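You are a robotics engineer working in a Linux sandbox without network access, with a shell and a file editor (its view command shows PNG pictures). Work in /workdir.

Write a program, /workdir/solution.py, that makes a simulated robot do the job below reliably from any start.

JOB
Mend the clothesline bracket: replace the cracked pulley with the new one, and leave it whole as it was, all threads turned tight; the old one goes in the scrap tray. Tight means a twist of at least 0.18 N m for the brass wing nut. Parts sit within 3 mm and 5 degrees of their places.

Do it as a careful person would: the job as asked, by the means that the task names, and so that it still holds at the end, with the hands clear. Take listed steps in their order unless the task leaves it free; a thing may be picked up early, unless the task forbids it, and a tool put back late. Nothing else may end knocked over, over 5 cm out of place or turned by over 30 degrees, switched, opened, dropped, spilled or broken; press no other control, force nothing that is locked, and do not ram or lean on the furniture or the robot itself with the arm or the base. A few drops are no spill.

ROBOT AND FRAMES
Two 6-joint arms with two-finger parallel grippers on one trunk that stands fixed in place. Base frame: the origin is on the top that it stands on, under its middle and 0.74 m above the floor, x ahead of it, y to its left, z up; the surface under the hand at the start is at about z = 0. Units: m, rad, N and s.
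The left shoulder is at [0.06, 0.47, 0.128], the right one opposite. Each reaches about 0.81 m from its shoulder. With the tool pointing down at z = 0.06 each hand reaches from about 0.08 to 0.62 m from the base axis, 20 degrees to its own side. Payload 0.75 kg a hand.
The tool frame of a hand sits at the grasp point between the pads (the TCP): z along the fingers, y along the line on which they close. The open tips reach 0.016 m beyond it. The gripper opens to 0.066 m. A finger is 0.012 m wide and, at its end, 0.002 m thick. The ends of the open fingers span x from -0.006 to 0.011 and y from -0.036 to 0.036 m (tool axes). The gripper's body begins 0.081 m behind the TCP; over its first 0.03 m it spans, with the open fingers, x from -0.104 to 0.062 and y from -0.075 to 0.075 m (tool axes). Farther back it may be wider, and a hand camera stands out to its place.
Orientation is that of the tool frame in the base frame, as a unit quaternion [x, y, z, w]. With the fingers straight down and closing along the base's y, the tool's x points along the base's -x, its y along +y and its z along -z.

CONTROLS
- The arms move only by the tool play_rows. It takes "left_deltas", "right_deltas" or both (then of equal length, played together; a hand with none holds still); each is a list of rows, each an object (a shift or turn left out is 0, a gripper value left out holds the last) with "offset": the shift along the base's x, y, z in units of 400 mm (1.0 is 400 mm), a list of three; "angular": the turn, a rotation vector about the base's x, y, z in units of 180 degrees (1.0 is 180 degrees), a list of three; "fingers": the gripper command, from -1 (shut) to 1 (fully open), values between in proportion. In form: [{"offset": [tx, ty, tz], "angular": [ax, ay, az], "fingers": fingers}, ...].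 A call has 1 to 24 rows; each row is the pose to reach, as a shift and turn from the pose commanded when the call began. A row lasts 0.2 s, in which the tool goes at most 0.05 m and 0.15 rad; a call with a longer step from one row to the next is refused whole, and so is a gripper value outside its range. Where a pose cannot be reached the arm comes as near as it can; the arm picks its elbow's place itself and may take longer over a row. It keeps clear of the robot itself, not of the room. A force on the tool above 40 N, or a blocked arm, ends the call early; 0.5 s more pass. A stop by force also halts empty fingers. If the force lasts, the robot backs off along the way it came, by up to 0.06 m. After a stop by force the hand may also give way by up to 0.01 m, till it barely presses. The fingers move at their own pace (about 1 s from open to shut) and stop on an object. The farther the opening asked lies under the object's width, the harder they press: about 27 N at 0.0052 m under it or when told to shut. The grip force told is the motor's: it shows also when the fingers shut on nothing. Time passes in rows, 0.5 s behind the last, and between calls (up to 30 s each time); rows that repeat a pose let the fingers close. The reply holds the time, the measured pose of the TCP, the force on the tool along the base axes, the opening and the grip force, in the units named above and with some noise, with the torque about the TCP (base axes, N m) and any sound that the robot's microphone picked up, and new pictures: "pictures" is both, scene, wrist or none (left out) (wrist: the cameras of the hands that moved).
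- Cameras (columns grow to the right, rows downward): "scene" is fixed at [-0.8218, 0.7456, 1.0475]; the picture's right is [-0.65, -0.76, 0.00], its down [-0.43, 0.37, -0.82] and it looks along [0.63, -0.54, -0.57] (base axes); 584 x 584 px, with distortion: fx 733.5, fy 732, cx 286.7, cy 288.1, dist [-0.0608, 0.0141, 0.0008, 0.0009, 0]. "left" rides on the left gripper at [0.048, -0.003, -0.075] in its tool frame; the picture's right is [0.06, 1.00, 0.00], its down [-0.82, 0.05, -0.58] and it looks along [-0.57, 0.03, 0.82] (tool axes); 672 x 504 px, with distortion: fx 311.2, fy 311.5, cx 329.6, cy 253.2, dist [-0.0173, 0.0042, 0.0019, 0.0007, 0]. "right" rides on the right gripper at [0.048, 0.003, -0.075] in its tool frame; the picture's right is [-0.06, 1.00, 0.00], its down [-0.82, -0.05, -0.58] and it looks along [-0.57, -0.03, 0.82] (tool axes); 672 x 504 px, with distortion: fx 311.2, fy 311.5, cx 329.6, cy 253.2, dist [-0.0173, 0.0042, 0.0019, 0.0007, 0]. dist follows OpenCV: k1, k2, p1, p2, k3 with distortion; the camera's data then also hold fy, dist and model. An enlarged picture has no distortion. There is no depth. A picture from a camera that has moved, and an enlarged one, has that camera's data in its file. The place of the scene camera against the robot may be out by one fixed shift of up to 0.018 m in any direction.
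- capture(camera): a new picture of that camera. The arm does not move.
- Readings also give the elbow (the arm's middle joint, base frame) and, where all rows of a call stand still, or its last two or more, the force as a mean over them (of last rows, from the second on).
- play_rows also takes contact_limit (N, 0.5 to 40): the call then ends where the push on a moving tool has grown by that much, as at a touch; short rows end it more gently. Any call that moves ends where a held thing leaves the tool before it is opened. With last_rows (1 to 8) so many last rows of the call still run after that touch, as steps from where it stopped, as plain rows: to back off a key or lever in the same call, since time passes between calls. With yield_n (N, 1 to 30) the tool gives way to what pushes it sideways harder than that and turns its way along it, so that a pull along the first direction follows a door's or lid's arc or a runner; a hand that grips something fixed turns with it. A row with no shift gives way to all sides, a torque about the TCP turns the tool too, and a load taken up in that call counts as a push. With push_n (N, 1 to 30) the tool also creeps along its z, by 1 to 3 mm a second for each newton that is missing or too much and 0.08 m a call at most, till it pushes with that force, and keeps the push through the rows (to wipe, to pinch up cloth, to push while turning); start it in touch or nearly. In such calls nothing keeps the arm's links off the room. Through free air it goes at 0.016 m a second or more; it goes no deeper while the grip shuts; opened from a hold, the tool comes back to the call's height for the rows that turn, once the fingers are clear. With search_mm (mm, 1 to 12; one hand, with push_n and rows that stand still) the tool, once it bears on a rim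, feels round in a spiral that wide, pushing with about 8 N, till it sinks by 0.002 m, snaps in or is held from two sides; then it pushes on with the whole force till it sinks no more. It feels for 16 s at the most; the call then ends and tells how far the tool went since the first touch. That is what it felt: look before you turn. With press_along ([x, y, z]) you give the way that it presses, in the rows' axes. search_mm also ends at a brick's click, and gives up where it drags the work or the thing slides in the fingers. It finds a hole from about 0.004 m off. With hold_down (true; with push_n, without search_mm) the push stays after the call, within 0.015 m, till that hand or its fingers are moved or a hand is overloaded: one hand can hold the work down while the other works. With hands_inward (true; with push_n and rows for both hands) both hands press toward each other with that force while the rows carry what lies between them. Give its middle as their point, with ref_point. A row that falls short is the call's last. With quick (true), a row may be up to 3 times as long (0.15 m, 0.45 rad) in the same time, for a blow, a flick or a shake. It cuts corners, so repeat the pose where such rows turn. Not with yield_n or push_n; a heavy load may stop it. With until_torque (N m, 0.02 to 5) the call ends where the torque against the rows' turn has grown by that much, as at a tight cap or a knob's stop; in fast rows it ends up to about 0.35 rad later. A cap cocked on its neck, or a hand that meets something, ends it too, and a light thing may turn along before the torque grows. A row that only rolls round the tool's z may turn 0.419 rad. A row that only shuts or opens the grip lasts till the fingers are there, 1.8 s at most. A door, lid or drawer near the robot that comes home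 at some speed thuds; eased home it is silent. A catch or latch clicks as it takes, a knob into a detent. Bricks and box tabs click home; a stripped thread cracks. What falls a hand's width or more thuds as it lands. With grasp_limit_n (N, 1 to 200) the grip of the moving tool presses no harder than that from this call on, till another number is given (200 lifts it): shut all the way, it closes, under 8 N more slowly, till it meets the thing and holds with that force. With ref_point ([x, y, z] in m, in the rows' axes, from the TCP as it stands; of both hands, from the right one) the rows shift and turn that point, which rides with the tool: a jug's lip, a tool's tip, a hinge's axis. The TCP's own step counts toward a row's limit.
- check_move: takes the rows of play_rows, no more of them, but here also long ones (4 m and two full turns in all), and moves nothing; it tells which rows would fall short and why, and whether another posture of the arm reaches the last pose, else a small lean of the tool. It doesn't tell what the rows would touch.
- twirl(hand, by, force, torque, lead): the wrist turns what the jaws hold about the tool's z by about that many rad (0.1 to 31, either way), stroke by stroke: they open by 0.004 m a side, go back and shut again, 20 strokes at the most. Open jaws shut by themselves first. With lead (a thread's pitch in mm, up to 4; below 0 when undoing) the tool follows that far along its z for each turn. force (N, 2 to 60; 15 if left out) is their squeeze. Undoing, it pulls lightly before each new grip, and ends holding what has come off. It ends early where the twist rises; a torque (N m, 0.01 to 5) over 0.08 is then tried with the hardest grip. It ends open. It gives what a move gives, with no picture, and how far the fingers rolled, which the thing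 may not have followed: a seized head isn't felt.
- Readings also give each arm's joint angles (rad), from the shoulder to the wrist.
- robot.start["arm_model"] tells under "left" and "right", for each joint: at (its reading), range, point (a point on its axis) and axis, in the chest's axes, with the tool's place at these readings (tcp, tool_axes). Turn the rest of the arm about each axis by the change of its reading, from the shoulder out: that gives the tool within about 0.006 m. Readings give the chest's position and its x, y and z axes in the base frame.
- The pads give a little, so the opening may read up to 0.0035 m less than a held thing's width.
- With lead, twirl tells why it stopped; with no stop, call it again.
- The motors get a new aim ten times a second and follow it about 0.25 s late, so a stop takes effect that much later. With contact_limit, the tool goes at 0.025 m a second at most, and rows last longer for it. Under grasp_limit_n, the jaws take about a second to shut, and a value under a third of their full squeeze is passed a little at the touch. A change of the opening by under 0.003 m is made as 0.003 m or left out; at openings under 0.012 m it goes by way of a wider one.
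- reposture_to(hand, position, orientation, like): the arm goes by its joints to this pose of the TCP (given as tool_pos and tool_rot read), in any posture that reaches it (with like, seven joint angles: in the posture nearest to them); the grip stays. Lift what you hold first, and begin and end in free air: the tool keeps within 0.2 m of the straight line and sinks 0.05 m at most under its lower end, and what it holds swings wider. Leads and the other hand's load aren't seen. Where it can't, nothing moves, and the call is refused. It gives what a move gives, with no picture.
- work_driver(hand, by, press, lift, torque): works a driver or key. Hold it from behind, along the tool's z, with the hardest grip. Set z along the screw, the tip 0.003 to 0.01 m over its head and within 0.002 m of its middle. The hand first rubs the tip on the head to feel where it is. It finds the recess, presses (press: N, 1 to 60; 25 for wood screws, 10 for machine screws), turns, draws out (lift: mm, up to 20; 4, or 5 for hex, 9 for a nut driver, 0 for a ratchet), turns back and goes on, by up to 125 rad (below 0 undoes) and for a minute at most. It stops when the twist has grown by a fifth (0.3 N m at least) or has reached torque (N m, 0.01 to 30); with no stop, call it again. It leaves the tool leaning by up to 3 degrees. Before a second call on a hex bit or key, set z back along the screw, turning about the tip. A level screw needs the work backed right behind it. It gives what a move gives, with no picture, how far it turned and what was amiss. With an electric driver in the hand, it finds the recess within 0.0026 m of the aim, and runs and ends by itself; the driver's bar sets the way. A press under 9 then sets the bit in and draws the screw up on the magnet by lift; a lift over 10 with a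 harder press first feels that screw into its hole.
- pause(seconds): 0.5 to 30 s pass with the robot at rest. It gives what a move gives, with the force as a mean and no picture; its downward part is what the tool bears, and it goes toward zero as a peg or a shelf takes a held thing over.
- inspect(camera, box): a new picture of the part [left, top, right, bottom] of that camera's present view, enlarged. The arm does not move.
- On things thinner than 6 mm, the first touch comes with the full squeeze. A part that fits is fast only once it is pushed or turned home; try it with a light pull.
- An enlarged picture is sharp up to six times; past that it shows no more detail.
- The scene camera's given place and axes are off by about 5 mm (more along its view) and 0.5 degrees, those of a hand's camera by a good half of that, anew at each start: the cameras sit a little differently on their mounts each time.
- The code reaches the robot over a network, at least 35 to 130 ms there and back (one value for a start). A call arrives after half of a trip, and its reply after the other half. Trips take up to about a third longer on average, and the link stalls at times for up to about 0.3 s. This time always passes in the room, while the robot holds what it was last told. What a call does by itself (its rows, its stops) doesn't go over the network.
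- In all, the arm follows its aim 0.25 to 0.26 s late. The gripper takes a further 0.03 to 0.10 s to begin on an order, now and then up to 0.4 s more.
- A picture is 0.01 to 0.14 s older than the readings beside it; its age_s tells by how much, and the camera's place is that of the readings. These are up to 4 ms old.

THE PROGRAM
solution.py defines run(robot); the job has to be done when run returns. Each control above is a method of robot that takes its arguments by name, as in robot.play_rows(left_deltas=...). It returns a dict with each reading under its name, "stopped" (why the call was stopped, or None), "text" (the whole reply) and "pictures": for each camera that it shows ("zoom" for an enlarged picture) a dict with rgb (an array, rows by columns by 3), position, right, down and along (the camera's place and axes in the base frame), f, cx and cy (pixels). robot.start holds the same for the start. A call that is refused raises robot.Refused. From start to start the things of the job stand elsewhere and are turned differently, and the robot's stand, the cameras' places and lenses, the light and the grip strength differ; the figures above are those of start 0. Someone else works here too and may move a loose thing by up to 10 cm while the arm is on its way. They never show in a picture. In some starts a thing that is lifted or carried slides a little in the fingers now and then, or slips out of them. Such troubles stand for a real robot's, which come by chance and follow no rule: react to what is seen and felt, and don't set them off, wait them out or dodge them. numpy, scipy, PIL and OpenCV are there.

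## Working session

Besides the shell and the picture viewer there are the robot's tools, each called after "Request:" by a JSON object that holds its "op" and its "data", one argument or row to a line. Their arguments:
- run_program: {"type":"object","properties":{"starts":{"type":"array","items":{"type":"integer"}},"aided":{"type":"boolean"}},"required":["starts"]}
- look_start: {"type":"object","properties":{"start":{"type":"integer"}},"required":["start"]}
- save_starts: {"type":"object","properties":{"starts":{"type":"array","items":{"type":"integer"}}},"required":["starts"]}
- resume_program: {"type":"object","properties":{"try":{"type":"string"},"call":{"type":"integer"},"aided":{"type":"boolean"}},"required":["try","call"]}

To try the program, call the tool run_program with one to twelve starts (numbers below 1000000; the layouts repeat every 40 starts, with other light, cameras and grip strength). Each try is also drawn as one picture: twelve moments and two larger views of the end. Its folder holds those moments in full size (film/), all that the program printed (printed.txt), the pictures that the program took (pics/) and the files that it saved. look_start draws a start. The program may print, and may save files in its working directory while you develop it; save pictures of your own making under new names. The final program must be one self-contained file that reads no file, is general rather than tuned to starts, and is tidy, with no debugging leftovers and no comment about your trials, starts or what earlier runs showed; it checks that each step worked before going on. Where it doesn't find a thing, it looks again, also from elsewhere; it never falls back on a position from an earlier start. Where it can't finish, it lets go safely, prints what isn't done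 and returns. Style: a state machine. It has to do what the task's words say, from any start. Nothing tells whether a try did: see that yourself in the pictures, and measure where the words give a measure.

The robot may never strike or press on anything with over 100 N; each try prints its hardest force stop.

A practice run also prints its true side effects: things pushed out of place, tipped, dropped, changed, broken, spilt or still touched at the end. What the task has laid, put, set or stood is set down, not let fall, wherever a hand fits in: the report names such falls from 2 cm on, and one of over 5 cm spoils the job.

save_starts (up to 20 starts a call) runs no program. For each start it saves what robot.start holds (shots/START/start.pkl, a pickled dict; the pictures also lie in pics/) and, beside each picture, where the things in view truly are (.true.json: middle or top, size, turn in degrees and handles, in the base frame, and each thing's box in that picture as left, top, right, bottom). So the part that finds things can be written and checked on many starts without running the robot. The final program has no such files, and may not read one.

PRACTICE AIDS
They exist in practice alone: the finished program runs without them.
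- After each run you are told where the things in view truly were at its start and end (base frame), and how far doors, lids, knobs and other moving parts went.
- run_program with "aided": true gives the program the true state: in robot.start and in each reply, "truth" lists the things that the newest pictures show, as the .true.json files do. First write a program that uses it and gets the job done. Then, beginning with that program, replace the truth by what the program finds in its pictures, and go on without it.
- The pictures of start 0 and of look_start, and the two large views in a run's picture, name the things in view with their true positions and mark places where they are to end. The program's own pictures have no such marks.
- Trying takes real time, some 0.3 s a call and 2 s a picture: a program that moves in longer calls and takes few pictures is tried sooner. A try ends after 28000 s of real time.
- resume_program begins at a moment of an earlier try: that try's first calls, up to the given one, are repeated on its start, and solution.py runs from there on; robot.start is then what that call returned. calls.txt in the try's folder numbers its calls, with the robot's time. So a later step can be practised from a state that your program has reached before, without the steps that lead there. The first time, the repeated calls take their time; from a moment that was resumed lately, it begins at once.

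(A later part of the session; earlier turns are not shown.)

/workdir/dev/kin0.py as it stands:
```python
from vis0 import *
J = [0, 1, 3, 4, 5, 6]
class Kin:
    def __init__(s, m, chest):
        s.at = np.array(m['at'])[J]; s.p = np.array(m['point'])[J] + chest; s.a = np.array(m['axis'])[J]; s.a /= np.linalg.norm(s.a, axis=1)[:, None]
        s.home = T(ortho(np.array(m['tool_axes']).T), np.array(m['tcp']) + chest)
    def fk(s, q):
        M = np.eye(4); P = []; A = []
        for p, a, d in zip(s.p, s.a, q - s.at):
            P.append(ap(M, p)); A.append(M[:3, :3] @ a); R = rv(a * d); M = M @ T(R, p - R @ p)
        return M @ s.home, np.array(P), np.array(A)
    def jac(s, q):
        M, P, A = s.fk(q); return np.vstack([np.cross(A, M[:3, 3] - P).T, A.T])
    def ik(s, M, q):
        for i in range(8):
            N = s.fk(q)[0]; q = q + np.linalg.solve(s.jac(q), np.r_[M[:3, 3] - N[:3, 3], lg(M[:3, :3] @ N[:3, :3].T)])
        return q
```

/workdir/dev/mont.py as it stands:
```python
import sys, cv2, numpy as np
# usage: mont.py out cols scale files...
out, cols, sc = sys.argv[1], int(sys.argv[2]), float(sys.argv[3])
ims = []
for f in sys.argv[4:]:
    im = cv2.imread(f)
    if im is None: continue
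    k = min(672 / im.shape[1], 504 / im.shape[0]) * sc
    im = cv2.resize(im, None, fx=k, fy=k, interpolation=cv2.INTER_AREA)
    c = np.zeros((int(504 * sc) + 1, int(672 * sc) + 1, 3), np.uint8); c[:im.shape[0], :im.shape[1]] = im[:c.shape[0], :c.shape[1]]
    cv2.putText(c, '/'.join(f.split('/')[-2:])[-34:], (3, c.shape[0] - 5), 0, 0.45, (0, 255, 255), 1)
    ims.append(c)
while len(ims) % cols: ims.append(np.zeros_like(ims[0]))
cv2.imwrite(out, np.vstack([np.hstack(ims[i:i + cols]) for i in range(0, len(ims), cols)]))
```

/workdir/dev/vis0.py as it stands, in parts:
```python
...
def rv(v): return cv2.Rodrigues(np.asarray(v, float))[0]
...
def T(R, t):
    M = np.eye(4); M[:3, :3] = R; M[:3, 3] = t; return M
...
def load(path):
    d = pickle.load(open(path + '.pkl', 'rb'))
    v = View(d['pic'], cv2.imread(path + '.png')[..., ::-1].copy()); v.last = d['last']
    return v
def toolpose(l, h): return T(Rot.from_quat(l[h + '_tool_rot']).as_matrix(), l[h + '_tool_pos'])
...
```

```bash
cd /workdir/dev && cat > fr0.py <<'EOF'
from kin0 import *
import sys
for st,h in ((0,'right'),(6,'left')):
    L = pickle.load(open(f'../runs/004_start{st}/log.pkl', 'rb')); s = L['start']; k = Kin(s['arm_model'][h], np.array([0, 0, .128]))
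    C = toolpose(s, h); q0 = np.array(s[h + '_joint angles'])[J]; print(st,h)
    for name, a, r in L['log']:
        if name != 'play_rows' or h + '_deltas' not in a: continue
        row = a[h + '_deltas'][-1]
        if 'offset' not in row: continue
        C = T(rv(np.array(row['angular']) * np.pi) @ C[:3, :3], C[:3, 3] + np.array(row['offset']) * .4)
        q = np.array(r[h + '_joint angles'])[J]; qc = k.ik(C, q)
        tau = k.jac(q).T @ np.r_[r[h + '_force'], r[h + '_torque']]
        print('mv', ((q - q0) * 1e3).round().astype(int), 'c-q', ((qc - q) * 1e3).round().astype(int), 'tau', tau.round(2)); q0 = q
EOF
python3 fr0.py | awk 'NR<=45 || NR>62'
```

```text
0 right
mv [-518 -536  427   10   81 -511] c-q [  6  -1  15 -11  -8   6] tau [ 0.2  -0.25 -1.36  0.29 -0.61  0.13]
mv [ 640  117   61  -17 -171  640] c-q [ 2 17 -5  2  0  3] tau [ 0.15  0.06  0.77  0.11  0.5  -0.1 ]
mv [   5   45  283    0 -334    7] c-q [ -1  28   2   8 -11  -3] tau [-0.11 -0.46 -0.95 -0.14 -0.21 -0.06]
mv [ -28   26  -19   10   20 -811] c-q [  2  19 -13 -12  -8  -1] tau [0.24 0.46 1.86 0.35 0.82 0.1 ]
mv [  -1    0    5   11  -18 -789] c-q [ 24  -5  16 -24 -28  21] tau [-0.28 -0.16 -1.84 -0.11 -1.04  0.08]
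mv [ -61    0 -174  -13  183  -72] c-q [ 14  -8  -4 -25 -21  15] tau [ 0.1   0.92  1.1   0.16 -0.09  0.07]
mv [  82   -3   85  -10  -59 2704] c-q [ -8   6  17  17 -23 -10] tau [-0.08 -0.75 -1.02 -0.23 -0.02 -0.11]
mv [ 131  138 -345   10  189 -894] c-q [ -3  12 -15   9  -3 -21] tau [ 0.01  0.38  1.9  -0.05  0.93  0.06]
mv [   0   52  244    2 -325  -28] c-q [ -3  10   4   7  -7 -15] tau [ 0.02 -0.35 -0.54  0.15 -0.07  0.09]
mv [ -30    0   -5    7   28 -817] c-q [  3  14 -13 -13  -5   7] tau [0.15 0.49 2.14 0.09 1.05 0.07]
mv [  12    2    5    2  -28 -754] c-q [ 18   4  11 -20 -20  13] tau [-0.05 -0.83 -0.65  0.06  0.    0.09]
mv [ -52    0 -169  -12  192  -66] c-q [  3   1  -7 -22 -15   2] tau [-0.3   0.21  1.51 -0.06  0.77  0.11]
mv [  59    3   85   -9  -79 2679] c-q [ -5   3  18  18 -21  -8] tau [-0.2  -0.7  -0.89 -0.25 -0.14 -0.09]
mv [ 112  218 -476   10  253 -916] c-q [  1  11 -21   8   3 -11] tau [-0.22  0.37  2.29 -0.04  1.41  0.05]
mv [   0   34  244    0 -310  -14] c-q [  2  10   0   7  -5 -13] tau [ 0.03 -0.68 -0.82  0.05 -0.16  0.1 ]
mv [ -16    7   -3    6   24 -815] c-q [  0  12 -20 -10   3  -1] tau [0.11 0.38 1.82 0.12 1.14 0.09]
mv [   0    1    0    3  -17 -768] c-q [ 13   3   7 -17 -20   7] tau [-0.43 -0.51 -0.11 -0.18  0.26  0.09]
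mv [ -47    4 -179   -7  185  -54] c-q [  7  -4   1 -22 -16   1] tau [0.28 0.64 2.2  0.25 1.19 0.11]
mv [  61    2   95  -17  -75 2675] c-q [ -6   0  16  24 -21  -9] tau [-0.19 -1.25 -1.42 -0.18 -0.26 -0.08]
mv [  68  302 -669   17  357 -956] c-q [ -1   5 -19  14   9 -12] tau [-0.39  1.16  2.87 -0.21  2.03  0.07]
mv [   0  -16  351    4 -343  -19] c-q [  0 -11 -10   5   2 -12] tau [ 0.46 -0.56 -2.4   0.24 -1.64  0.07]
mv [ -19   -2  -49   17   48 -814] c-q [ -4  -4 -18  -9   4  -6] tau [0.21 1.06 2.26 0.15 1.28 0.09]
mv [   0    0   35   -2  -47 -769] c-q [ 10 -16   0 -18  -3   0] tau [-0.59 -0.39 -2.51 -0.15 -1.82  0.08]
mv [ -33   14 -241  -17  227  -46] c-q [  5   0  -8 -24 -10  -1] tau [0.13 0.9  2.61 0.09 1.85 0.06]
mv [  47    9  126  -14  -94 2671] c-q [ -4  -8  14  20 -20  -6] tau [ 0.03 -1.45 -1.88 -0.01 -0.8  -0.08]
mv [ -154  -578   832    21  -281 -1199] c-q [-11  -2   3   7  -1 -18] tau [ 0.23  0.06 -1.69  0.17 -1.15  0.06]
mv [-10   0   0   2  -3 -21] c-q [-11  16  -7  11  -2 -16] tau [0.39 0.08 0.37 0.24 0.32 0.06]
mv [-19  18  -8  17  10   0] c-q [ -9  12 -14   7  -2  -2] tau [ 0.06  0.62  2.13 -0.13  0.97 -0.09]
mv [  0   1   1  -5 -24   0] c-q [-3 11  5  5 -6 -9] tau [-0.2  -0.68 -1.36 -0.04 -0.4  -0.01]
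mv [ 3  0  0 -5 -2 24] c-q [ 5  5 -6  1  0  4] tau [-0.32  0.13  0.13 -0.19 -0.05 -0.07]
mv [ -3   2   0  -6  -4 -10] c-q [-12  13  -7   5  -7 -18] tau [0.21 0.2  1.29 0.27 0.83 0.09]
mv [  0   0   6  -8 -28  -6] c-q [ -5   8   3   3  -3 -13] tau [ 0.02 -0.64 -1.51  0.13 -0.52  0.09]
mv [-46   0  31  35 -28 -47] c-q [ -9  18  -4   8   3 -15] tau [ 0.08 -0.67 -0.98  0.1  -0.18  0.06]
mv [ 7  5  4  0 -3  0] c-q [ 6 18 -2 -1 -2  3] tau [-0.05 -0.71 -0.78 -0.08 -0.02 -0.09]
mv [ 18   7   1 -14   2  33] c-q [ 1 18 -8  3  2  1] tau [ 0.   -0.19  0.05 -0.04  0.06 -0.09]
mv [  0  -5  32   3 -32  -3] c-q [-12   3  -3  11  -3 -14] tau [ 0.08 -0.28 -2.13  0.13 -1.14  0.05]
mv [-18  -5  10  11 -12  -2] c-q [ -7   6  -6   7   2 -11] tau [-0.06 -0.43 -2.32  0.05 -1.2   0.06]
mv [ -7   0   2  -9   2 -28] c-q [-6 16 -5  4 -4 -8] tau [ 0.18 -0.39 -0.25  0.19  0.07  0.12]
mv [  0   8  16   7 -23   2] c-q [ 1 18 -1 10 -5 -6] tau [-0.04 -0.5  -0.8  -0.14 -0.19 -0.09]
mv [  0   0   0  30   4 -18] c-q [-10  17  -9  12   8 -15] tau [ 0.18 -0.83 -1.27  0.19 -0.4   0.06]
mv [  56  -64 -369  -65  464   62] c-q [  1  -3 -17   6   6  -1] tau [-0.04  0.89  1.24 -0.03  0.14 -0.06]
mv [-754 -332  137   14  167 -753] c-q [  3 -10   8  -8  -6  -4] tau [ 0.31  0.43  0.1   0.31 -0.38  0.05]
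6 left
mv [-588 -984 1064    7 -110 -582] c-q [  7  -3  29  -9 -17   5] tau [ 0.31 -0.03 -1.25  0.28 -0.72  0.09]
mv [17  0 -8  9 -2 26] c-q [  3  13 -29  12   9   2] tau [ 0.07  0.72  1.63 -0.12  1.12 -0.05]
mv [  -1   54 -100    3   68    0] c-q [-10  17 -22  11   8   3] tau [ 0.6   1.23  2.71  0.16  1.86 -0.09]
mv [  1  26 -45 -17  18   7] c-q [  4  17 -26  10   9   0] tau [-0.44  0.09  0.83 -0.15  0.82 -0.08]
mv [  5  19 -33  -2  14   0] c-q [  1  18 -27  12  11  -4] tau [-0.2   1.8   2.91 -0.19  1.85  0.04]
mv [ -1   0  24  10 -20 -14] c-q [ -9  -4 -15  15  10  -9] tau [ 0.45 -0.44 -2.12  0.18 -1.86  0.07]
mv [  0   0 -38  -7  25  -7] c-q [ -7  18 -29   4  10  -4] tau [0.09 0.99 2.8  0.03 2.23 0.05]
mv [ -2  -1  38   0 -44 -10] c-q [ -8  -3 -16  11   9  -7] tau [ 0.41 -0.89 -2.44  0.22 -1.85  0.11]
mv [-10   0  31  20 -17 -12] c-q [ -8  -8 -14   7   9 -10] tau [ 0.18 -0.43 -2.38  0.15 -2.06  0.1 ]
mv [  0  -6   7 -11   8 -16] c-q [  0  -8 -15   9  13  -7] tau [-0.37 -0.44 -2.64  0.02 -2.36  0.11]
mv [  7   0 -12 -19  18  -7] c-q [  4  -2 -25   3   8  -7] tau [-0.28  1.84  1.5  -0.09  0.37  0.08]
mv [   1   63 -523  -45  389   10] c-q [ -3  -5  20   6 -12   5] tau [ 0.04  0.78  1.82  0.03  2.08 -0.09]
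mv [ -970 -1171  1427    19  -237  -937] c-q [ 11  -2  27 -11 -16   6] tau [ 0.13 -0.18 -1.41  0.18 -0.74  0.1 ]
```

```bash
cd /workdir/dev && cat > rec.py <<'EOF'


# ---- development recorder (not part of the final program) ----
import pickle as _pk
_LOG = open('dbg.txt', 'w')
np.set_printoptions(precision=4, suppress=True, linewidth=220)
def dbg(*a):
    print(*a, file=_LOG, flush=True)
class Recorder:
    def __init__(s, robot):
        s._r = robot; s.start = robot.start; s.Refused = robot.Refused; s.log = []; s.n = 0
    def __getattr__(s, name):
        f = getattr(s._r, name)
        def call(**k):
            r = f(**k); s.n += 1
            d = {a: b for a, b in r.items() if a != 'pictures'}
            d['pictures'] = {c: {a: b for a, b in p.items() if a != 'rgb'} for c, p in r.get('pictures', {}).items()}
            s.log.append((s.n, name, k, d))
            return r
        return call
    def save(s):
        _pk.dump({'log': s.log, 'start': {a: b for a, b in s.start.items() if a != 'pictures'}}, open('log.pkl', 'wb'))
EOF
cat > m0.py <<'EOF'
import cv2
import numpy as np
from scipy.spatial.transform import Rotation
DOWN = np.diag([-1.0, 1.0, -1.0])
JOINTS = [0, 1, 3, 4, 5, 6]
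def turn(v): return cv2.Rodrigues(np.asarray(v, float))[0]
def turn_vector(R): return Rotation.from_matrix(R).as_rotvec()
def frame(R, t):
    M = np.eye(4); M[:3, :3] = R; M[:3, 3] = t; return M
def inverse(M): return frame(M[:3, :3].T, -M[:3, :3].T @ M[:3, 3])
def apply(M, P): return np.asarray(P) @ M[:3, :3].T + M[:3, 3]
def gap(A, B): return np.r_[A[:3, 3] - B[:3, 3], turn_vector(A[:3, :3] @ B[:3, :3].T)]
def moved(M, e): return frame(turn(e[3:]) @ M[:3, :3], M[:3, 3] + e[:3])
def down(p, yaw=0): return frame(turn([0, 0, yaw]) @ DOWN, p)
class Arm:
    def __init__(s, robot, side):
        s.robot, s.side, s.last = robot, side, robot.start
        m = robot.start['arm_model'][side]; chest = np.array(robot.start['chest position'])
        s.at = np.array(m['at'])[JOINTS]; s.points = np.array(m['point'])[JOINTS] + chest
        s.axes = np.array(m['axis'])[JOINTS]; s.axes /= np.linalg.norm(s.axes, axis=1)[:, None]
        s.home = frame(Rotation.from_matrix(np.array(m['tool_axes']).T).as_matrix(), np.array(m['tcp']) + chest)
        s.play = np.array([7, 11, 7, 4, 3, 8]) * 1e-3; s.slack = np.zeros(6)
    def fk(s, q):
        M = np.eye(4); P = []; A = []
        for p, a, d in zip(s.points, s.axes, q - s.at):
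            P.append(apply(M, p)); A.append(M[:3, :3] @ a); R = turn(a * d); M = M @ frame(R, p - R @ p)
        M = M @ s.home; P = np.array(P); A = np.array(A)
        return M, np.vstack([np.cross(A, M[:3, 3] - P).T, A.T])
    def ik(s, M, q):
        for _ in range(12):
            N, J = s.fk(q); e = gap(M, N)
            if abs(e).max() < 1e-6: break
            q = q + np.clip(np.linalg.solve(J.T @ J + 1e-7 * np.eye(6), J.T @ e), -.4, .4)
        return q
    @property
    def q(s): return np.array(s.last[s.side + '_joint angles'])[JOINTS]
    @property
    def pose(s): return frame(s.fk(s.q)[0][:3, :3], s.last[s.side + '_tool_pos'])
    def go(s, target, hold=2, relax=True, step=0.03, fingers=None, **k):
        M0 = s.pose; q0 = s.ik(M0, s.q); e = gap(target, M0)
        n = max(1, int(np.ceil(max(np.linalg.norm(e[:3]) / step, np.linalg.norm(e[3:]) / 0.11))))
        base = s.fk(q0 + s.slack)[0]; q = q0; cmd = []
        for i in range(1, n + 1):
            q1 = s.ik(moved(M0, e * i / n), q); b = s.play * np.clip((q1 - q) / 3e-4, -1, 1); q = q1
            cmd.append(q + b)
        cmd += [cmd[-1]] * hold
        if relax: cmd.append(q)
        rows = []
        for c in cmd:
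            d = gap(s.fk(c)[0], base); rows.append({'offset': (d[:3] / .4).tolist(), 'angular': (d[3:] / np.pi).tolist()})
            if fingers is not None: rows[-1]['fingers'] = fingers / 0.033 - 1
        s.last = s.robot.play_rows(**{s.side + '_deltas': rows}, **k)
        got = s.ik(s.pose, s.q)
        dbg('want', ((q - q0) * 1e3).round(1), 'short', ((q - got) * np.sign(b) * 1e3).round(1), 'err', (gap(s.pose, target)[:3] * 1e3).round(1), np.degrees(gap(s.pose, target)[3:]).round(1), 'F', s.last[s.side + '_force'], s.last[s.side + '_torque'], s.last['stopped'])
        s.data.append((q - q0, got - q0, s.slack.copy(), b.copy()))
        s.slack = np.clip(cmd[-1] - got, -s.play, s.play)
        went = abs(got - q0) > 1.0e-3
        s.slack[went] = (np.sign(b) * s.play - b * relax)[went]
        return s.last
    data = []
EOF
cat > e3.py <<'EOF'
def run(robot):
    robot = Recorder(robot); rng = np.random.default_rng(0)
    a = Arm(robot, 'left'); a.go(down([0.25, 0.4, 0.28]))
    a = Arm(robot, 'right')
    for c in ([0.195, -0.195, 0.17], [0.25, -0.02, 0.17]):
        a.go(down(c, 0.7))
        for i in range(12):
            t = down(np.array(c) + rng.normal(0, 0.004, 3), 0.7); t = moved(t, np.r_[0, 0, 0, rng.normal(0, .015, 3)])
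            dbg('--')
            for k in range(3): a.go(t)
    _pk.dump(Arm.data, open('data.pkl', 'wb'))
    robot.save()
EOF
cat m0.py rec.py e3.py > ../solution.py
```

```text
(no output)
```

Request:
{"op": "run_program", "data": {
  "starts": [0]
}}

```text
start 0: the program ran to its end; ended at 114 s after 75 calls; force stops 0; side effects: none; picture: runs/005_start0/film.png
truly, at the start (base frame, m): pulley middle [0.195, -0.015, 0.068], turned -90.0 degrees; pulley middle [0.234, -0.332, 0.009], turned -114.0 degrees; pulley middle [0.195, -0.195, 0.068], turned -90.0 degrees; keeper bar middle [0.195, -0.105, 0.083], turned -90.0 degrees; brass wing nut middle [0.195, -0.015, 0.099], turned -90.0 degrees; brass wing nut middle [0.195, -0.195, 0.099], turned -90.0 degrees; cracked pulley middle [0.195, -0.105, 0.068], turned -90.0 degrees; scrap tray top [0.23, 0.195, 0.004], turned -86.0 degrees; leaflet middle [0.492, -0.034, 0.133], turned -73.0 degrees; scrap tray middle [0.23, 0.195, 0.014], turned -86.0 degrees
truly, at the end (base frame, m): pulley middle [0.195, -0.015, 0.068], turned -90.0 degrees; pulley middle [0.234, -0.332, 0.009], turned -114.0 degrees; pulley middle [0.195, -0.195, 0.068], turned -90.0 degrees; keeper bar middle [0.195, -0.105, 0.083], turned -90.0 degrees; brass wing nut middle [0.195, -0.015, 0.099], turned -90.0 degrees; brass wing nut middle [0.195, -0.195, 0.099], turned -90.0 degrees; cracked pulley middle [0.195, -0.105, 0.068], turned -90.0 degrees; scrap tray top [0.23, 0.195, 0.004], turned -86.0 degrees; scrap tray middle [0.23, 0.195, 0.014], turned -86.0 degrees; leaflet middle [0.492, -0.034, 0.133], turned -73.0 degrees
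```

```bash
cd /workdir; R=$(ls -d runs/*_start0 | tail -1); cut -d"F" -f1 $R/dbg.txt | tr -s ' ' | sed -n '2,34p;52,76p'
```

```text
want [ 250. -189.7 509.4 -1.7 -338.5 -443.9] short [ 4.2 -9.4 -6.4 -6.7 0.8 -10.3] err [-1. -2. 1.] [0.3 0.3 0.3] 
--
want [ 6.2 3.6 -9. -13.3 2.7 8.3] short [ 0.8 -7.3 0.8 -0.7 -6.6 -1.1] err [-0.2 -1.3 -2.5] [-0.8 0.3 -0.1] 
want [ 0.8 -7.3 -0.8 0.7 -6.6 -1.1] short [ 0.3 -2.9 -2.9 0.7 -1.5 -0.3] err [0.6 0.7 1.7] [ 0.4 -0.2 0. ] 
want [0.3 2.9 2.9 0.7 1.5 0.3] short [-2.1 -3.6 2.8 -1.3 -1. -2. ] err [-0.5 1. -0.3] [-0.1 0.1 -0. ] 
--
want [ -3.1 31.1 -15.3 -11.8 0.4 4.1] short [-2.3 0.1 2.6 -6.2 1.6 -0.5] err [ 1.6 -1.2 -0.7] [-0.2 -0.3 -0.1] 
want [ 2.3 0.1 -2.6 6.2 1.6 -0.5] short [-2. 0.3 0.2 -4.8 1.1 -4.2] err [-1.3 0.8 0. ] [0.2 0.2 0.3] 
want [-2. 0.3 -0.2 -4.8 1.1 4.2] short [-2.4 1. 1.1 -4.2 2.3 -3.4] err [ 1.5 -0.6 0. ] [ 0. -0.3 -0.3] 
--
want [ 35.7 -35.3 44.6 9.2 -13.4 34.3] short [ 1.7 -9.2 6.2 -4.9 1.5 3.3] err [0. 1.1 4.6] [ 0.8 -0.1 0. ] 
want [ 1.7 9.2 6.2 -4.9 -1.5 3.3] short [-2.2 -4.6 -3.3 -5.2 0.2 -4.6] err [ 0. -0.8 -2.3] [-0.5 -0.1 -0.1] 
want [-2.2 -4.6 -3.3 5.2 -0.2 -4.6] short [-3.8 -2.3 1.4 -2.9 -3. -3.4] err [ 0.6 -0.1 0.3] [ 0.3 0.1 -0.1] 
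--
want [-29.4 9.9 -24.5 9.5 -11. -42.6] short [ 5.7 -10.7 -0.5 0.5 3.4 4.9] err [-1.5 0.6 -3.2] [-0.7 0.3 0.1] 
want [ -5.7 -10.7 0.5 0.5 -3.4 -4.9] short [-4.3 -8.7 -0.6 -2.6 0.7 -7.1] err [ 0.5 -1. 2.5] [ 0.4 -0.1 0.1] 
want [ 4.3 8.7 -0.6 -2.6 -0.7 7.1] short [-1.1 -5.9 -0.5 -2.5 -0.8 -2.3] err [ 0.4 0.4 -1.7] [-0.3 -0. -0. ] 
--
want [ -4.2 8.4 -6.3 -10.2 25.4 -0.7] short [ 2. 5.5 -0.2 -1.8 -8.1 1.4] err [-1. -1.5 1.8] [-0.2 -0. 0. ] 
want [-2. 5.5 0.2 1.8 -8.1 -1.4] short [ 0.7 -2.3 0.4 -5.2 -4.5 -1.9] err [-0.6 1.5 -0.6] [0.3 0.2 0.1] 
want [-0.7 -2.3 0.4 -5.2 4.5 1.9] short [-4.6 -5. -0.6 -1.8 4.2 -6.9] err [ 1.8 -0.4 1.4] [ 0.4 -0.3 -0.6] 
--
want [ 13.1 -21. 18.6 21. -4.3 -4.6] short [-6.7 5. 10. -0. 1.7 -5.6] err [-0.8 3.1 1.4] [ 0.2 -0.1 0.7] 
want [-6.7 -5. 10. -0. -1.7 5.6] short [-5. -2.8 -0.8 -4. -1.3 -8.7] err [ 2. -1.1 0.6] [ 0.1 -0.3 -0.7] 
want [ 5. 2.8 -0.8 4. 1.3 -8.7] short [ -4.6 -4.6 4.7 -7.1 5.7 -10.8] err [-2.5 1.2 -2.8] [-0. 0.4 0.8] 
--
want [ 0.6 -18.9 -2.7 -21. -4.6 1.6] short [ 0.8 -6.2 0.7 2. 0.7 -3.2] err [-0.4 -0.5 1.7] [ 0.3 -0. -0.3] 
want [ 0.8 6.2 -0.7 -2. -0.7 -3.2] short [ 0.7 -5.4 1.4 -3. -1.6 -1.7] err [ 0.8 -0.2 -2. ] [-0.3 -0. 0.1] 
want [ 0.7 -5.4 -1.4 3. 1.6 1.7] short [ 1.3 -3.4 -0.3 -2. -8.9 -2.7] err [-0.8 -1.7 1.1] [-0.2 0.2 -0.3] 
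--
want [-32.3 54.6 -46.3 22.6 29.4 -48.1] short [-4.9 -7.6 1.3 1.7 -0.3 -2.1] err [ 1.6 -0.9 -2.8] [-0.5 0.2 -0.1] 
want [ 4.9 -7.6 -1.3 1.7 -0.3 2.1] short [-4. -5.1 -1.9 -1.3 -4.8 -8.8] err [-0.8 1.8 2.1] [ 0.6 -0.2 -0.3] 
want [-4. 5.1 1.9 -1.3 4.8 -8.8] short [ 0. -1.7 -0.7 -3.7 -2.8 -5.2] err [ 0.3 -0.9 -0.8] [-0.4 -0. 0.3] 
--
want [ -4.3 -4.2 -28. -19.7 39.6 -17.8] short [-3. 5. -3.1 -2.3 -1.7 2.5] err [ 2. -0.3 -1.5] [-0.2 -0. -0.3] 
want [ 3. -5. 3.1 2.3 -1.7 -2.5] short [-5.3 3.4 -2.4 -0.7 -5.2 1.8] err [-2.2 1.8 -2.4] [-0. 0. 0.2] 
want [-5.3 -3.4 -2.4 -0.7 5.2 -1.8] short [-3.6 2.3 1.7 -4.4 -1.6 -0. ] err [ 2.2 -1.5 -1.6] [-0.4 -0.1 -0.2] 
--
want [ 15.6 25.8 -26.2 12.6 -12.6 42.9] short [-6. 9.2 10.4 -5.4 -3.1 -2.7] err [-4.4 -0.1 1.4] [0.2 0.2 0.2] 
want [ -6. 9.2 -10.4 -5.4 3.1 -2.7] short [-7.8 2.1 -2.9 -5.6 -7.1 -6. ] err [ 4.2 -2.8 1.9] [-0.2 -0.2 -0.1] 
want [ 7.8 2.1 2.9 5.6 -7.1 6. ] short [ -5.8 -2.7 -0.6 -5.4 -10.3 -7.5] err [-2.9 3.4 -1.6] [ 0.5 0.1 -0.1] 
--
want [ -2.4 -57.1 83.3 0.5 -48.3 -45.6] short [-1.9 4.9 1.9 -0.5 -3. -0.8] err [ 1.2 0.8 -1.8] [ 0. 0. -0.1] 
want [ 1.9 -4.9 1.9 -0.5 3. 0.8] short [ -1.5 3.1 0.1 -6.5 -10. -1.7] err [-0.2 -1.9 -1.5] [-0.8 -0.1 -0. ] 
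want [ -1.5 -3.1 0.1 6.5 -10. -1.7] short [ -2.9 -8.2 -3.2 -4.5 -12. -0.8] err [1. 1.1 3.1] [ 1. -0.1 -0.1] 
--
want [ -2.5 57.5 -70.5 -2.5 63.8 5.2] short [ 0.2 1.4 0.9 -2.5 -0.7 2.5] err [ 0.2 -0.5 0.4] [-0.1 -0.1 0.2] 
want [-0.2 1.4 -0.9 2.5 -0.7 2.5] short [ 0.4 -1.1 -3.6 -3.5 6.6 2.3] err [-1.1 -0.2 0.5] [-0.1 0.3 0.2] 
want [-0.4 -1.1 3.6 -3.5 -6.6 2.3] short [ 1.1 -1.2 0.1 -1.5 -3.5 -3.4] err [0. 0.7 0.6] [ 0.2 -0.2 -0.1] 
--
want [-11. -20.6 48.3 0.9 -12.2 -12.7] short [-0.9 4.8 5.3 -3.1 7. -6.2] err [-0.2 -0.1 -0.7] [-0.3 0.3 0.3] 
want [ 0.9 -4.8 5.3 -3.1 -7. 6.2] short [ 1.2 0.5 2.1 -1.9 -3.9 -0.5] err [1.4 0.7 0.4] [ 0.2 -0.2 -0.1] 
want [ 1.2 -0.5 2.1 1.9 3.9 -0.5] short [-4.1 1.1 0.9 1.9 -4.3 -1.2] err [-1.7 0. -0.2] [-0.3 0. 0.3] 
--
want [ 3.3 -18. -1.1 -14. 5.8 13.9] short [ 2.2 0.1 1.5 -6. 7.3 -3.2] err [ 2.6 0.2 -0.5] [ 0.2 -0.4 -0.3] 
want [ 2.2 -0.1 -1.5 6. 7.3 -3.2] short [ 0.1 -0.5 2. -7. -0.7 -2.7] err [-1.4 -0. -0.4] [0. 0.4 0.1] 
want [ 0.1 0.5 -2. -7. -0.7 2.7] short [ 0.2 1.1 2.1 -4. 1.2 -3.2] err [ 0.6 -1. -0.1] [-0.2 -0.2 -0.2] 
--
```

```bash
cd /workdir/dev && cat > e4.py <<'EOF'
def run(robot):
    robot = Recorder(robot); rng = np.random.default_rng(0)
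    a = Arm(robot, 'left'); a.go(down([0.25, 0.4, 0.28]))
    a = Arm(robot, 'right')
    a.go(down([0.195, -0.15, 0.19], 0.7))
    q0 = a.ik(a.pose, a.q); cur = np.zeros(6)
    def to(*cs):
        nonlocal cur
        base = a.fk(q0 + cur)[0]; rows = []
        for c in cs:
            d = gap(a.fk(q0 + c)[0], base); rows.append({'offset': (d[:3] / .4).tolist(), 'angular': (d[3:] / np.pi).tolist()})
        a.last = robot.play_rows(right_deltas=rows); cur = cs[-1]
        return (a.q - q0) * 1e3
    for j in range(6):
        dbg('joint', j)
        for seq in ([0, 4, 8, 12, 16, 20, 24, 20, 16, 12, 8, 4, 0, -4, -8, -12, -16, -20, -24, -20, -16, -12, -8, -4, 0], [30, 0, -30, 0, 20, 0, -20, 0, 15, -15, 10, -10, 0]):
            out = np.array([to(np.eye(6)[j] * v * 1e-3) for v in seq])
            dbg(' '.join(f'{v}:{o:.0f}' for v, o in zip(seq, out[:, j])), '| others span', np.ptp(out, axis=0).round(0))
    dbg('dither')
    for i in range(10):
        c = rng.normal(0, 0.01, 6); amp = np.array([1, 1.5, -1.3, 1, 1, 1]) * 0.014
        o = to(*[c + amp * (1 - k / 12) * (-1) ** k for k in range(13)]); dbg((o - c * 1e3).round(1), (gap(a.pose, a.fk(q0 + c)[0])[:3] * 1e3).round(1))
    dbg('slow dither')
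    for i in range(10):
        c = rng.normal(0, 0.01, 6); amp = np.array([1, 1.5, -1.3, 1, 1, 1]) * 0.012
        o = to(*[c + amp * (1 - k // 2 / 11) * (-1) ** (k // 2) for k in range(23)]); dbg((o - c * 1e3).round(1), (gap(a.pose, a.fk(q0 + c)[0])[:3] * 1e3).round(1))
    dbg('one way')
    for i in range(10):
        c = rng.normal(0, 0.01, 6); amp = np.array([1, 1.5, -1.3, 1, 1, 1]) * 0.025
        o = to(*[c + amp * k for k in (1, 1, .7, .4, .2, .1, 0, 0)]); dbg((o - c * 1e3).round(1), (gap(a.pose, a.fk(q0 + c)[0])[:3] * 1e3).round(1))
    for i in range(4):
        a.last = robot.pause(seconds=2); dbg(((a.q - q0 - c) * 1e3).round(1), (gap(a.pose, a.fk(q0 + c)[0])[:3] * 1e3).round(1))
    robot.save()
EOF
cat m0.py rec.py e4.py > ../solution.py
```

```text
(no output)
```

Request:
{"op": "run_program", "data": {
  "starts": [0]
}}

```text
start 0: the program ran to its end; ended at 313 s after 264 calls; force stops 0; side effects: none; picture: runs/006_start0/film.png
truly, at the start (base frame, m): pulley middle [0.195, -0.015, 0.068], turned -90.0 degrees; pulley middle [0.234, -0.332, 0.009], turned -114.0 degrees; pulley middle [0.195, -0.195, 0.068], turned -90.0 degrees; keeper bar middle [0.195, -0.105, 0.083], turned -90.0 degrees; brass wing nut middle [0.195, -0.015, 0.099], turned -90.0 degrees; brass wing nut middle [0.195, -0.195, 0.099], turned -90.0 degrees; cracked pulley middle [0.195, -0.105, 0.068], turned -90.0 degrees; scrap tray top [0.23, 0.195, 0.004], turned -86.0 degrees; leaflet middle [0.492, -0.034, 0.133], turned -73.0 degrees; scrap tray middle [0.23, 0.195, 0.014], turned -86.0 degrees
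truly, at the end (base frame, m): pulley middle [0.195, -0.015, 0.068], turned -90.0 degrees; pulley middle [0.234, -0.332, 0.009], turned -114.0 degrees; pulley middle [0.195, -0.195, 0.068], turned -90.0 degrees; keeper bar middle [0.195, -0.105, 0.083], turned -90.0 degrees; brass wing nut middle [0.195, -0.015, 0.099], turned -90.0 degrees; brass wing nut middle [0.195, -0.195, 0.099], turned -90.0 degrees; cracked pulley middle [0.195, -0.105, 0.068], turned -90.0 degrees; scrap tray top [0.23, 0.195, 0.004], turned -86.0 degrees; leaflet middle [0.492, -0.034, 0.133], turned -73.0 degrees; scrap tray middle [0.23, 0.195, 0.014], turned -86.0 degrees
```

```bash
cd /workdir; R=$(ls -d runs/*_start0 | tail -1); tail -n +3 $R/dbg.txt | tr -s ' '
```

```text
joint 0
0:0 4:0 8:0 12:0 16:5 20:9 24:10 20:10 16:10 12:10 8:7 4:2 0:2 -4:-5 -8:-7 -12:-11 -16:-18 -20:-21 -24:-26 -20:-26 -16:-26 -12:-21 -8:-19 -4:-14 0:-12 | others span [36. 0. 5. 4. 10. 4.]
30:19 0:0 -30:-33 0:-14 20:10 0:0 -20:-25 0:-11 15:2 -15:-18 10:-4 -10:-12 0:-12 | others span [52. 2. 2. 5. 9. 3.]
joint 1
0:-0 4:-0 8:-0 12:-0 16:7 20:7 24:18 20:18 16:18 12:18 8:18 4:18 0:14 -4:5 -8:4 -12:4 -16:-5 -20:-10 -24:-10 -20:-10 -16:-12 -12:-12 -8:-12 -4:-12 0:-12 | others span [ 5. 30. 2. 5. 12. 3.]
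30:16 0:9 -30:-17 0:-7 20:12 0:14 -20:-7 0:-7 15:2 -15:-3 10:-3 -10:-2 0:-2 | others span [ 0. 33. 0. 4. 7. 2.]
joint 2
0:-8 4:-6 8:-4 12:1 16:3 20:8 24:10 20:11 16:11 12:8 8:3 4:1 0:-4 -4:-10 -8:-11 -12:-13 -16:-17 -20:-24 -24:-25 -20:-27 -16:-27 -12:-27 -8:-25 -4:-20 0:-15 | others span [ 2. 3. 38. 5. 10. 2.]
30:15 0:-1 -30:-29 0:-20 20:-3 0:-1 -20:-20 0:-20 15:-4 -15:-22 10:-11 -10:-11 0:-13 | others span [ 0. 0. 44. 5. 9. 0.]
joint 3
0:2 4:2 8:2 12:10 16:16 20:16 24:28 20:24 16:21 12:17 8:14 4:10 0:3 -4:0 -8:-4 -12:-7 -16:-10 -20:-14 -24:-16 -20:-19 -16:-16 -12:-16 -8:-7 -4:-5 0:-2 | others span [ 0. 0. 5. 47. 7. 5.]
30:28 0:5 -30:-23 0:-2 20:19 0:5 -20:-19 0:0 15:10 -15:-10 10:7 -10:-7 0:-5 | others span [ 0. 0. 2. 51. 5. 1.]
joint 4
0:4 4:11 8:9 12:15 16:16 20:25 24:27 20:27 16:22 12:22 8:18 4:15 0:9 -4:2 -8:2 -12:-5 -16:-5 -20:-12 -24:-19 -20:-19 -16:-10 -12:-10 -8:-10 -4:2 0:2 | others span [ 0. 2. 2. 8. 46. 0.]
30:32 0:11 -30:-22 0:6 20:23 0:11 -20:-8 0:2 15:23 -15:-8 10:11 -10:-1 0:-1 | others span [ 0. 0. 0. 4. 54. 0.]
joint 5
0:-4 4:-4 8:0 12:1 16:1 20:12 24:12 20:12 16:12 12:12 8:10 4:7 0:3 -4:3 -8:-9 -12:-9 -16:-9 -20:-14 -24:-18 -20:-18 -16:-19 -12:-21 -8:-19 -4:-19 0:-4 | others span [ 0. 2. 2. 5. 10. 33.]
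30:17 0:3 -30:-32 0:-7 20:5 0:8 -20:-16 0:-16 15:8 -15:-11 10:0 -10:-2 0:-2 | others span [ 0. 2. 2. 7. 6. 49.]
dither
[-2.9 1.2 -7.3 2. 4.4 -3.3] [1. 0.3 1.7]
[-7.7 2.4 -7.9 3.7 5.3 -4.1] [1.9 0.2 1.2]
[-6.4 2. -9.4 2.3 6.5 -3.5] [2. 0.3 1.8]
[-3.8 1.4 -6.6 2.3 5.7 -0.2] [0.7 0.1 1.2]
[-6.7 3.9 -9.5 2.2 3.6 -3.9] [2.5 0.6 0.7]
[-5.6 3.9 -9.3 3.6 6.9 -5.2] [1.6 0.3 1. ]
[-4.1 1.1 -8.7 -0.9 6.6 -2.8] [1.8 0. 1.7]
[-4.1 1. -6.5 1.1 7.5 -0.3] [ 1.5 -0.3 1.7]
[-7.7 0.7 -6.5 3.1 4.1 -3.2] [ 1.8 -0. 1.3]
[-4.8 0.9 -8.2 3. 6.9 2. ] [0.8 0.3 1.6]
slow dither
[-6.3 1.5 -6.3 1. 0.8 -2.1] [1.6 0.5 1.1]
[-6.5 -2.4 -5.2 1. 5.5 -6.5] [ 1.9 -1. 2.2]
[-7.7 3. -8.1 3.2 7.7 -6. ] [ 2.5 -0.5 1.5]
[-5.2 0.8 -2.8 -0.7 5.8 -2.8] [ 2. -1.3 0.8]
[-2.9 2.5 -8.7 -0.9 8.6 0.4] [1.3 0.1 1.3]
[ -3.8 2.1 -10.6 2.4 5.6 -5. ] [1.5 0.9 2.4]
[ -5.3 2.7 -10.5 4. 4. -4.6] [1.3 1. 2. ]
[-5. -1.4 -7.6 2.8 6.2 -5.9] [ 1.2 -0.1 2.4]
[-3.2 1. -7.1 0.9 8.8 -3.7] [ 0.8 -0.8 1.2]
[-6.6 -2.6 -6.1 -2.3 6.6 -6.3] [ 2. -1. 1.9]
one way
[ -2.5 12.4 -20.6 7.3 12.4 3. ] [0.7 3.2 1.3]
[ -1.4 15.2 -21.2 3.3 14.5 -1.3] [1. 2.8 1.1]
[ -1.3 7.6 -14.7 3.6 8. 2.8] [0.6 2.8 1.5]
[ -1. 10.5 -18.3 -1.2 9.3 1.5] [1.6 3.1 1.4]
[ -2.9 12.4 -16.9 -2.9 3.1 -2.5] [2.4 3.1 0.1]
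[ 1.2 11. -15.4 3.1 8.2 6.2] [-0.3 3. 0.3]
[ -0.7 7.9 -13. 1. 3.9 1.3] [0.9 2.3 1.3]
[ -1.4 11.2 -19.1 7.5 14.2 -0.8] [0.3 2.7 1.2]
[ -0.1 8.7 -14.6 6.5 6.9 -0.4] [-0.3 2.8 1.4]
[ -0.8 10.4 -17.1 3.7 7.4 2.7] [0.4 2.8 1.5]
[ -2.8 8.4 -16.1 3.7 7.4 2.7] [0.5 2.5 1.4]
[ -2.8 8.4 -14.1 3.7 7.4 0.7] [0.7 2.1 1.2]
[ -2.8 6.4 -14.1 3.7 7.4 0.7] [0.8 1.8 1.2]
[ -2.8 6.4 -12.1 3.7 7.4 0.7] [0.8 1.6 1.2]
```

```bash
cd /workdir/dev && cat > m1.py <<'EOF'

AMP = np.array([1, 1.5, -1.3, 1, 1, 1]) * 0.014
class Arm1(Arm):
    def rows(s, poses, fingers=None, **k):
        base = s.pose; rows = []
        for M in poses:
            d = gap(M, base); rows.append({'offset': (d[:3] / .4).tolist(), 'angular': (d[3:] / np.pi).tolist()})
            if fingers is not None: rows[-1]['fingers'] = fingers / 0.033 - 1
        s.last = s.robot.play_rows(**{s.side + '_deltas': rows}, **k); return s.last
    def line(s, target, step=0.03, **k):
        M0 = s.pose; e = gap(target, M0)
        n = max(1, int(np.ceil(max(np.linalg.norm(e[:3]) / step, np.linalg.norm(e[3:]) / 0.13))))
        return s.rows([moved(M0, e * i / n) for i in range(1, n + 1)], **k)
    def fine(s, target, tol=0.0006, tries=4):
        for i in range(tries):
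            e = gap(target, s.pose)
            if i and np.linalg.norm(e[:3]) < tol: break
            d = s.fk(s.q)[1] @ AMP; M0 = s.pose
            s.rows([moved(M0, e * min(1, (k + 1) / 3) + d * (1 - k / 12) * (-1) ** k) for k in range(13)])
        s.show('fine %d' % i, target)
    def show(s, tag, target=None):
        l = s.last; h = s.side
        dbg(tag, 't', l['time'], 'p', s.pose[:3, 3], 'err', None if target is None else (gap(s.pose, target)[:3] * 1e3).round(1), 'j7', s.q[5], 'F', l[h + '_force'], 'T', l[h + '_torque'], 'w', l[h + '_width'], 'g', l[h + '_grip_force'], l['stopped'], {k: v for k, v in l.items() if not k.startswith(('left', 'right', 'chest', 'text', 'time', 'truth', 'pictures', 'stopped'))})
    def grip(s, w, **k):
        s.last = s.robot.play_rows(**{s.side + '_deltas': [{'fingers': w / 0.033 - 1}] * 2}, **k); s.show('grip')
    def snap(s, name, box=None, cam=None):
        r = s.robot.capture(camera=cam or s.side) if box is None else s.robot.inspect(camera=cam or s.side, box=box)
        p = list(r['pictures'].values())[0]; cv2.imwrite(f'{name}.png', p['rgb'][..., ::-1])
        _pk.dump({'pic': {k: v for k, v in p.items() if k != 'rgb'}, 'truth': r.get('truth'), 'last': {k: v for k, v in s.last.items() if k != 'pictures'}}, open(f'{name}.pkl', 'wb'))
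        dbg('  snap', name, [(t['name'][:12], t['centre'], t['yaw'], t['tilt']) for t in r.get('truth', []) if 'centre' in t and any(n in t['name'] for n in s.watch)])
    watch = ('nut',)
def fix(M, dp=(0.0009, 0.0062, 0.0012), dr=(-0.2, -2.3, -0.1)):
    return moved(M, -np.r_[dp, np.radians(dr)])
EOF
cat > e5.py <<'EOF'
def run(robot):
    robot = Recorder(robot)
    a = Arm1(robot, 'left'); a.line(down([0.25, 0.4, 0.28]))
    a = Arm1(robot, 'right'); Y = np.pi / 2
    a.line(fix(down([0.195, -0.195, 0.15], Y))); a.grip(0.03)
    a.fine(fix(down([0.195, -0.195, 0.135], Y))); a.snap('n0')
    a.fine(fix(down([0.195, -0.195, 0.107], Y))); a.snap('n1', [230, 110, 450, 310])
    a.grip(0.0); a.snap('n2', [230, 110, 450, 310])
    for i in range(5):
        a.last = robot.twirl(hand='right', by=-3.14 if i < 2 else -6.28, force=20, lead=-1.0); a.show('twirl'); a.snap(f't{i}', [230, 110, 450, 310])
        if i == 0: dbg(a.last['text'])
    robot.save()
EOF
cat m0.py rec.py m1.py e5.py > ../solution.py
```

```text
(no output)
```

Request:
{"op": "run_program", "data": {
  "starts": [0],
  "aided": true
}}

```text
start 0: the program ran to its end; ended at 196 s after 25 calls; force stops 0; side effects: tendedero keeper is still touched; picture: runs/007_start0/film.png
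truly, at the start (base frame, m): pulley middle [0.195, -0.015, 0.068], turned -90.0 degrees; pulley middle [0.234, -0.332, 0.009], turned -114.0 degrees; pulley middle [0.195, -0.195, 0.068], turned -90.0 degrees; keeper bar middle [0.195, -0.105, 0.083], turned -90.0 degrees; brass wing nut middle [0.195, -0.015, 0.099], turned -90.0 degrees; brass wing nut middle [0.195, -0.195, 0.099], turned -90.0 degrees; cracked pulley middle [0.195, -0.105, 0.068], turned -90.0 degrees; scrap tray top [0.23, 0.195, 0.004], turned -86.0 degrees; leaflet middle [0.492, -0.034, 0.133], turned -73.0 degrees; scrap tray middle [0.23, 0.195, 0.014], turned -86.0 degrees
truly, at the end (base frame, m): pulley middle [0.195, -0.015, 0.068], turned -90.0 degrees; pulley middle [0.234, -0.332, 0.009], turned -114.0 degrees; pulley middle [0.195, -0.195, 0.068], turned -90.0 degrees; keeper bar middle [0.195, -0.105, 0.083], turned -90.0 degrees; brass wing nut middle [0.195, -0.015, 0.099], turned -90.0 degrees; brass wing nut middle [0.195, -0.195, 0.099], turned -175.0 degrees; cracked pulley middle [0.195, -0.105, 0.068], turned -90.0 degrees; scrap tray top [0.23, 0.195, 0.004], turned -86.0 degrees; leaflet middle [0.492, -0.034, 0.133], turned -73.0 degrees; scrap tray middle [0.23, 0.195, 0.014], turned -86.0 degrees
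```

```bash
cd /workdir; R=$(ls -d runs/*_start0 | tail -1); grep -v -e ^left -e ^chest $R/dbg.txt | tr -s ' '; python3 dev/mont.py pics/v.png 4 0.7 $R/n?.png $R/t?.png
```

```text
grip t 7.9 p [ 0.1956 -0.2027 0.1503] err None j7 -0.518 F [1.6, 3.8, -0.3] T [0.05, -0.08, -0.09] w 0.03 g 0.1 None {}
fine 3 t 20.8 p [ 0.1934 -0.2 0.134 ] err [-0.7 1.2 0.2] j7 -0.501 F [0.3, 1.3, -1.0] T [0.04, -0.08, -0.06] w 0.03 g 0.0 None {}
 snap n0 [('brass wing n', [0.195, -0.015, 0.099], -90.0, 0), ('brass wing n', [0.195, -0.195, 0.099], -90.0, 0)]
fine 3 t 33.8 p [ 0.1939 -0.2014 0.1046] err [-0.2 -0.2 -1.2] j7 -0.511 F [0.0, 0.6, -1.4] T [0.06, -0.08, -0.05] w 0.03 g 0.2 None {}
 snap n1 [('brass wing n', [0.195, -0.015, 0.099], -90.0, 0), ('brass wing n', [0.195, -0.195, 0.099], -90.0, 0)]
grip t 35.1 p [ 0.1946 -0.2021 0.1051] err None j7 -0.511 F [0.2, -0.7, -1.0] T [0.09, -0.03, 0.07] w 0.0132 g 26.6 None {}
 snap n2 [('brass wing n', [0.195, -0.015, 0.099], -90.0, 0), ('brass wing n', [0.195, -0.195, 0.099], -90.0, 0)]
twirl t 53.8 p [ 0.1945 -0.2005 0.1058] err None j7 -2.606 F [-1.5, -1.2, -0.1] T [-0.05, -0.01, -0.05] w 0.0224 g 0.1 None {'fingers rolled': -3.142, 'strokes': 3}
 snap t0 [('brass wing n', [0.195, -0.015, 0.099], -90.0, 0), ('brass wing n', [0.195, -0.195, 0.099], 52.0, 0)]
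time: 53.8
right_tool_pos: [0.1945, -0.2005, 0.1058]
right_tool_rot: [0.965, 0.263, -0.017, -0.007]
right_force: [-1.5, -1.2, -0.1]
right_mean force: [-0.82, -0.83, 0.12]
right_torque: [-0.05, -0.01, -0.05]
right_width: 0.0224
right_grip_force: 0.1
right_joint angles: [1.086, -0.091, 0.0, 2.1, 0.037, 1.147, -2.606]
right_elbow: [0.0749, -0.4418, 0.432]
fingers rolled: -3.142
strokes: 3
twirl t 95.6 p [ 0.1954 -0.2009 0.1059] err None j7 -2.74 F [-0.8, 0.3, 0.8] T [0.04, 0.04, 0.02] w 0.0656 g 0.1 None {'fingers rolled': -3.142, 'strokes': 3}
 snap t1 [('brass wing n', [0.195, -0.015, 0.099], -90.0, 0), ('brass wing n', [0.195, -0.195, 0.099], 58.0, 0)]
twirl t 190.8 p [ 0.1978 -0.2018 0.0967] err None j7 -1.555 F [3.6, 0.2, 5.5] T [0.05, 0.02, -0.21] w 0.05 g 27.0 the grip shut on nothing {'fingers rolled': -3.019, 'strokes': 4}
 snap t2 [('brass wing n', [0.195, -0.015, 0.099], -90.0, 0), ('brass wing n', [0.195, -0.195, 0.099], -175.0, 0)]
twirl t 193.1 p [ 0.1978 -0.202 0.0967] err None j7 -1.552 F [3.8, 0.7, 4.0] T [-0.11, 0.11, -0.1] w 0.05 g 16.0 the jaws are shut, and hold nothing {'fingers rolled': 0.0, 'strokes': 0}
 snap t3 [('brass wing n', [0.195, -0.015, 0.099], -90.0, 0), ('brass wing n', [0.195, -0.195, 0.099], -175.0, 0)]
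twirl t 195.3 p [ 0.1978 -0.2021 0.0967] err None j7 -1.55 F [2.7, -3.4, 2.2] T [-0.05, 0.07, -0.08] w 0.0498 g 16.3 the jaws are shut, and hold nothing {'fingers rolled': 0.0, 'strokes': 0}
 snap t4 [('brass wing n', [0.195, -0.015, 0.099], -90.0, 0), ('brass wing n', [0.195, -0.195, 0.099], -175.0, 0)]
```

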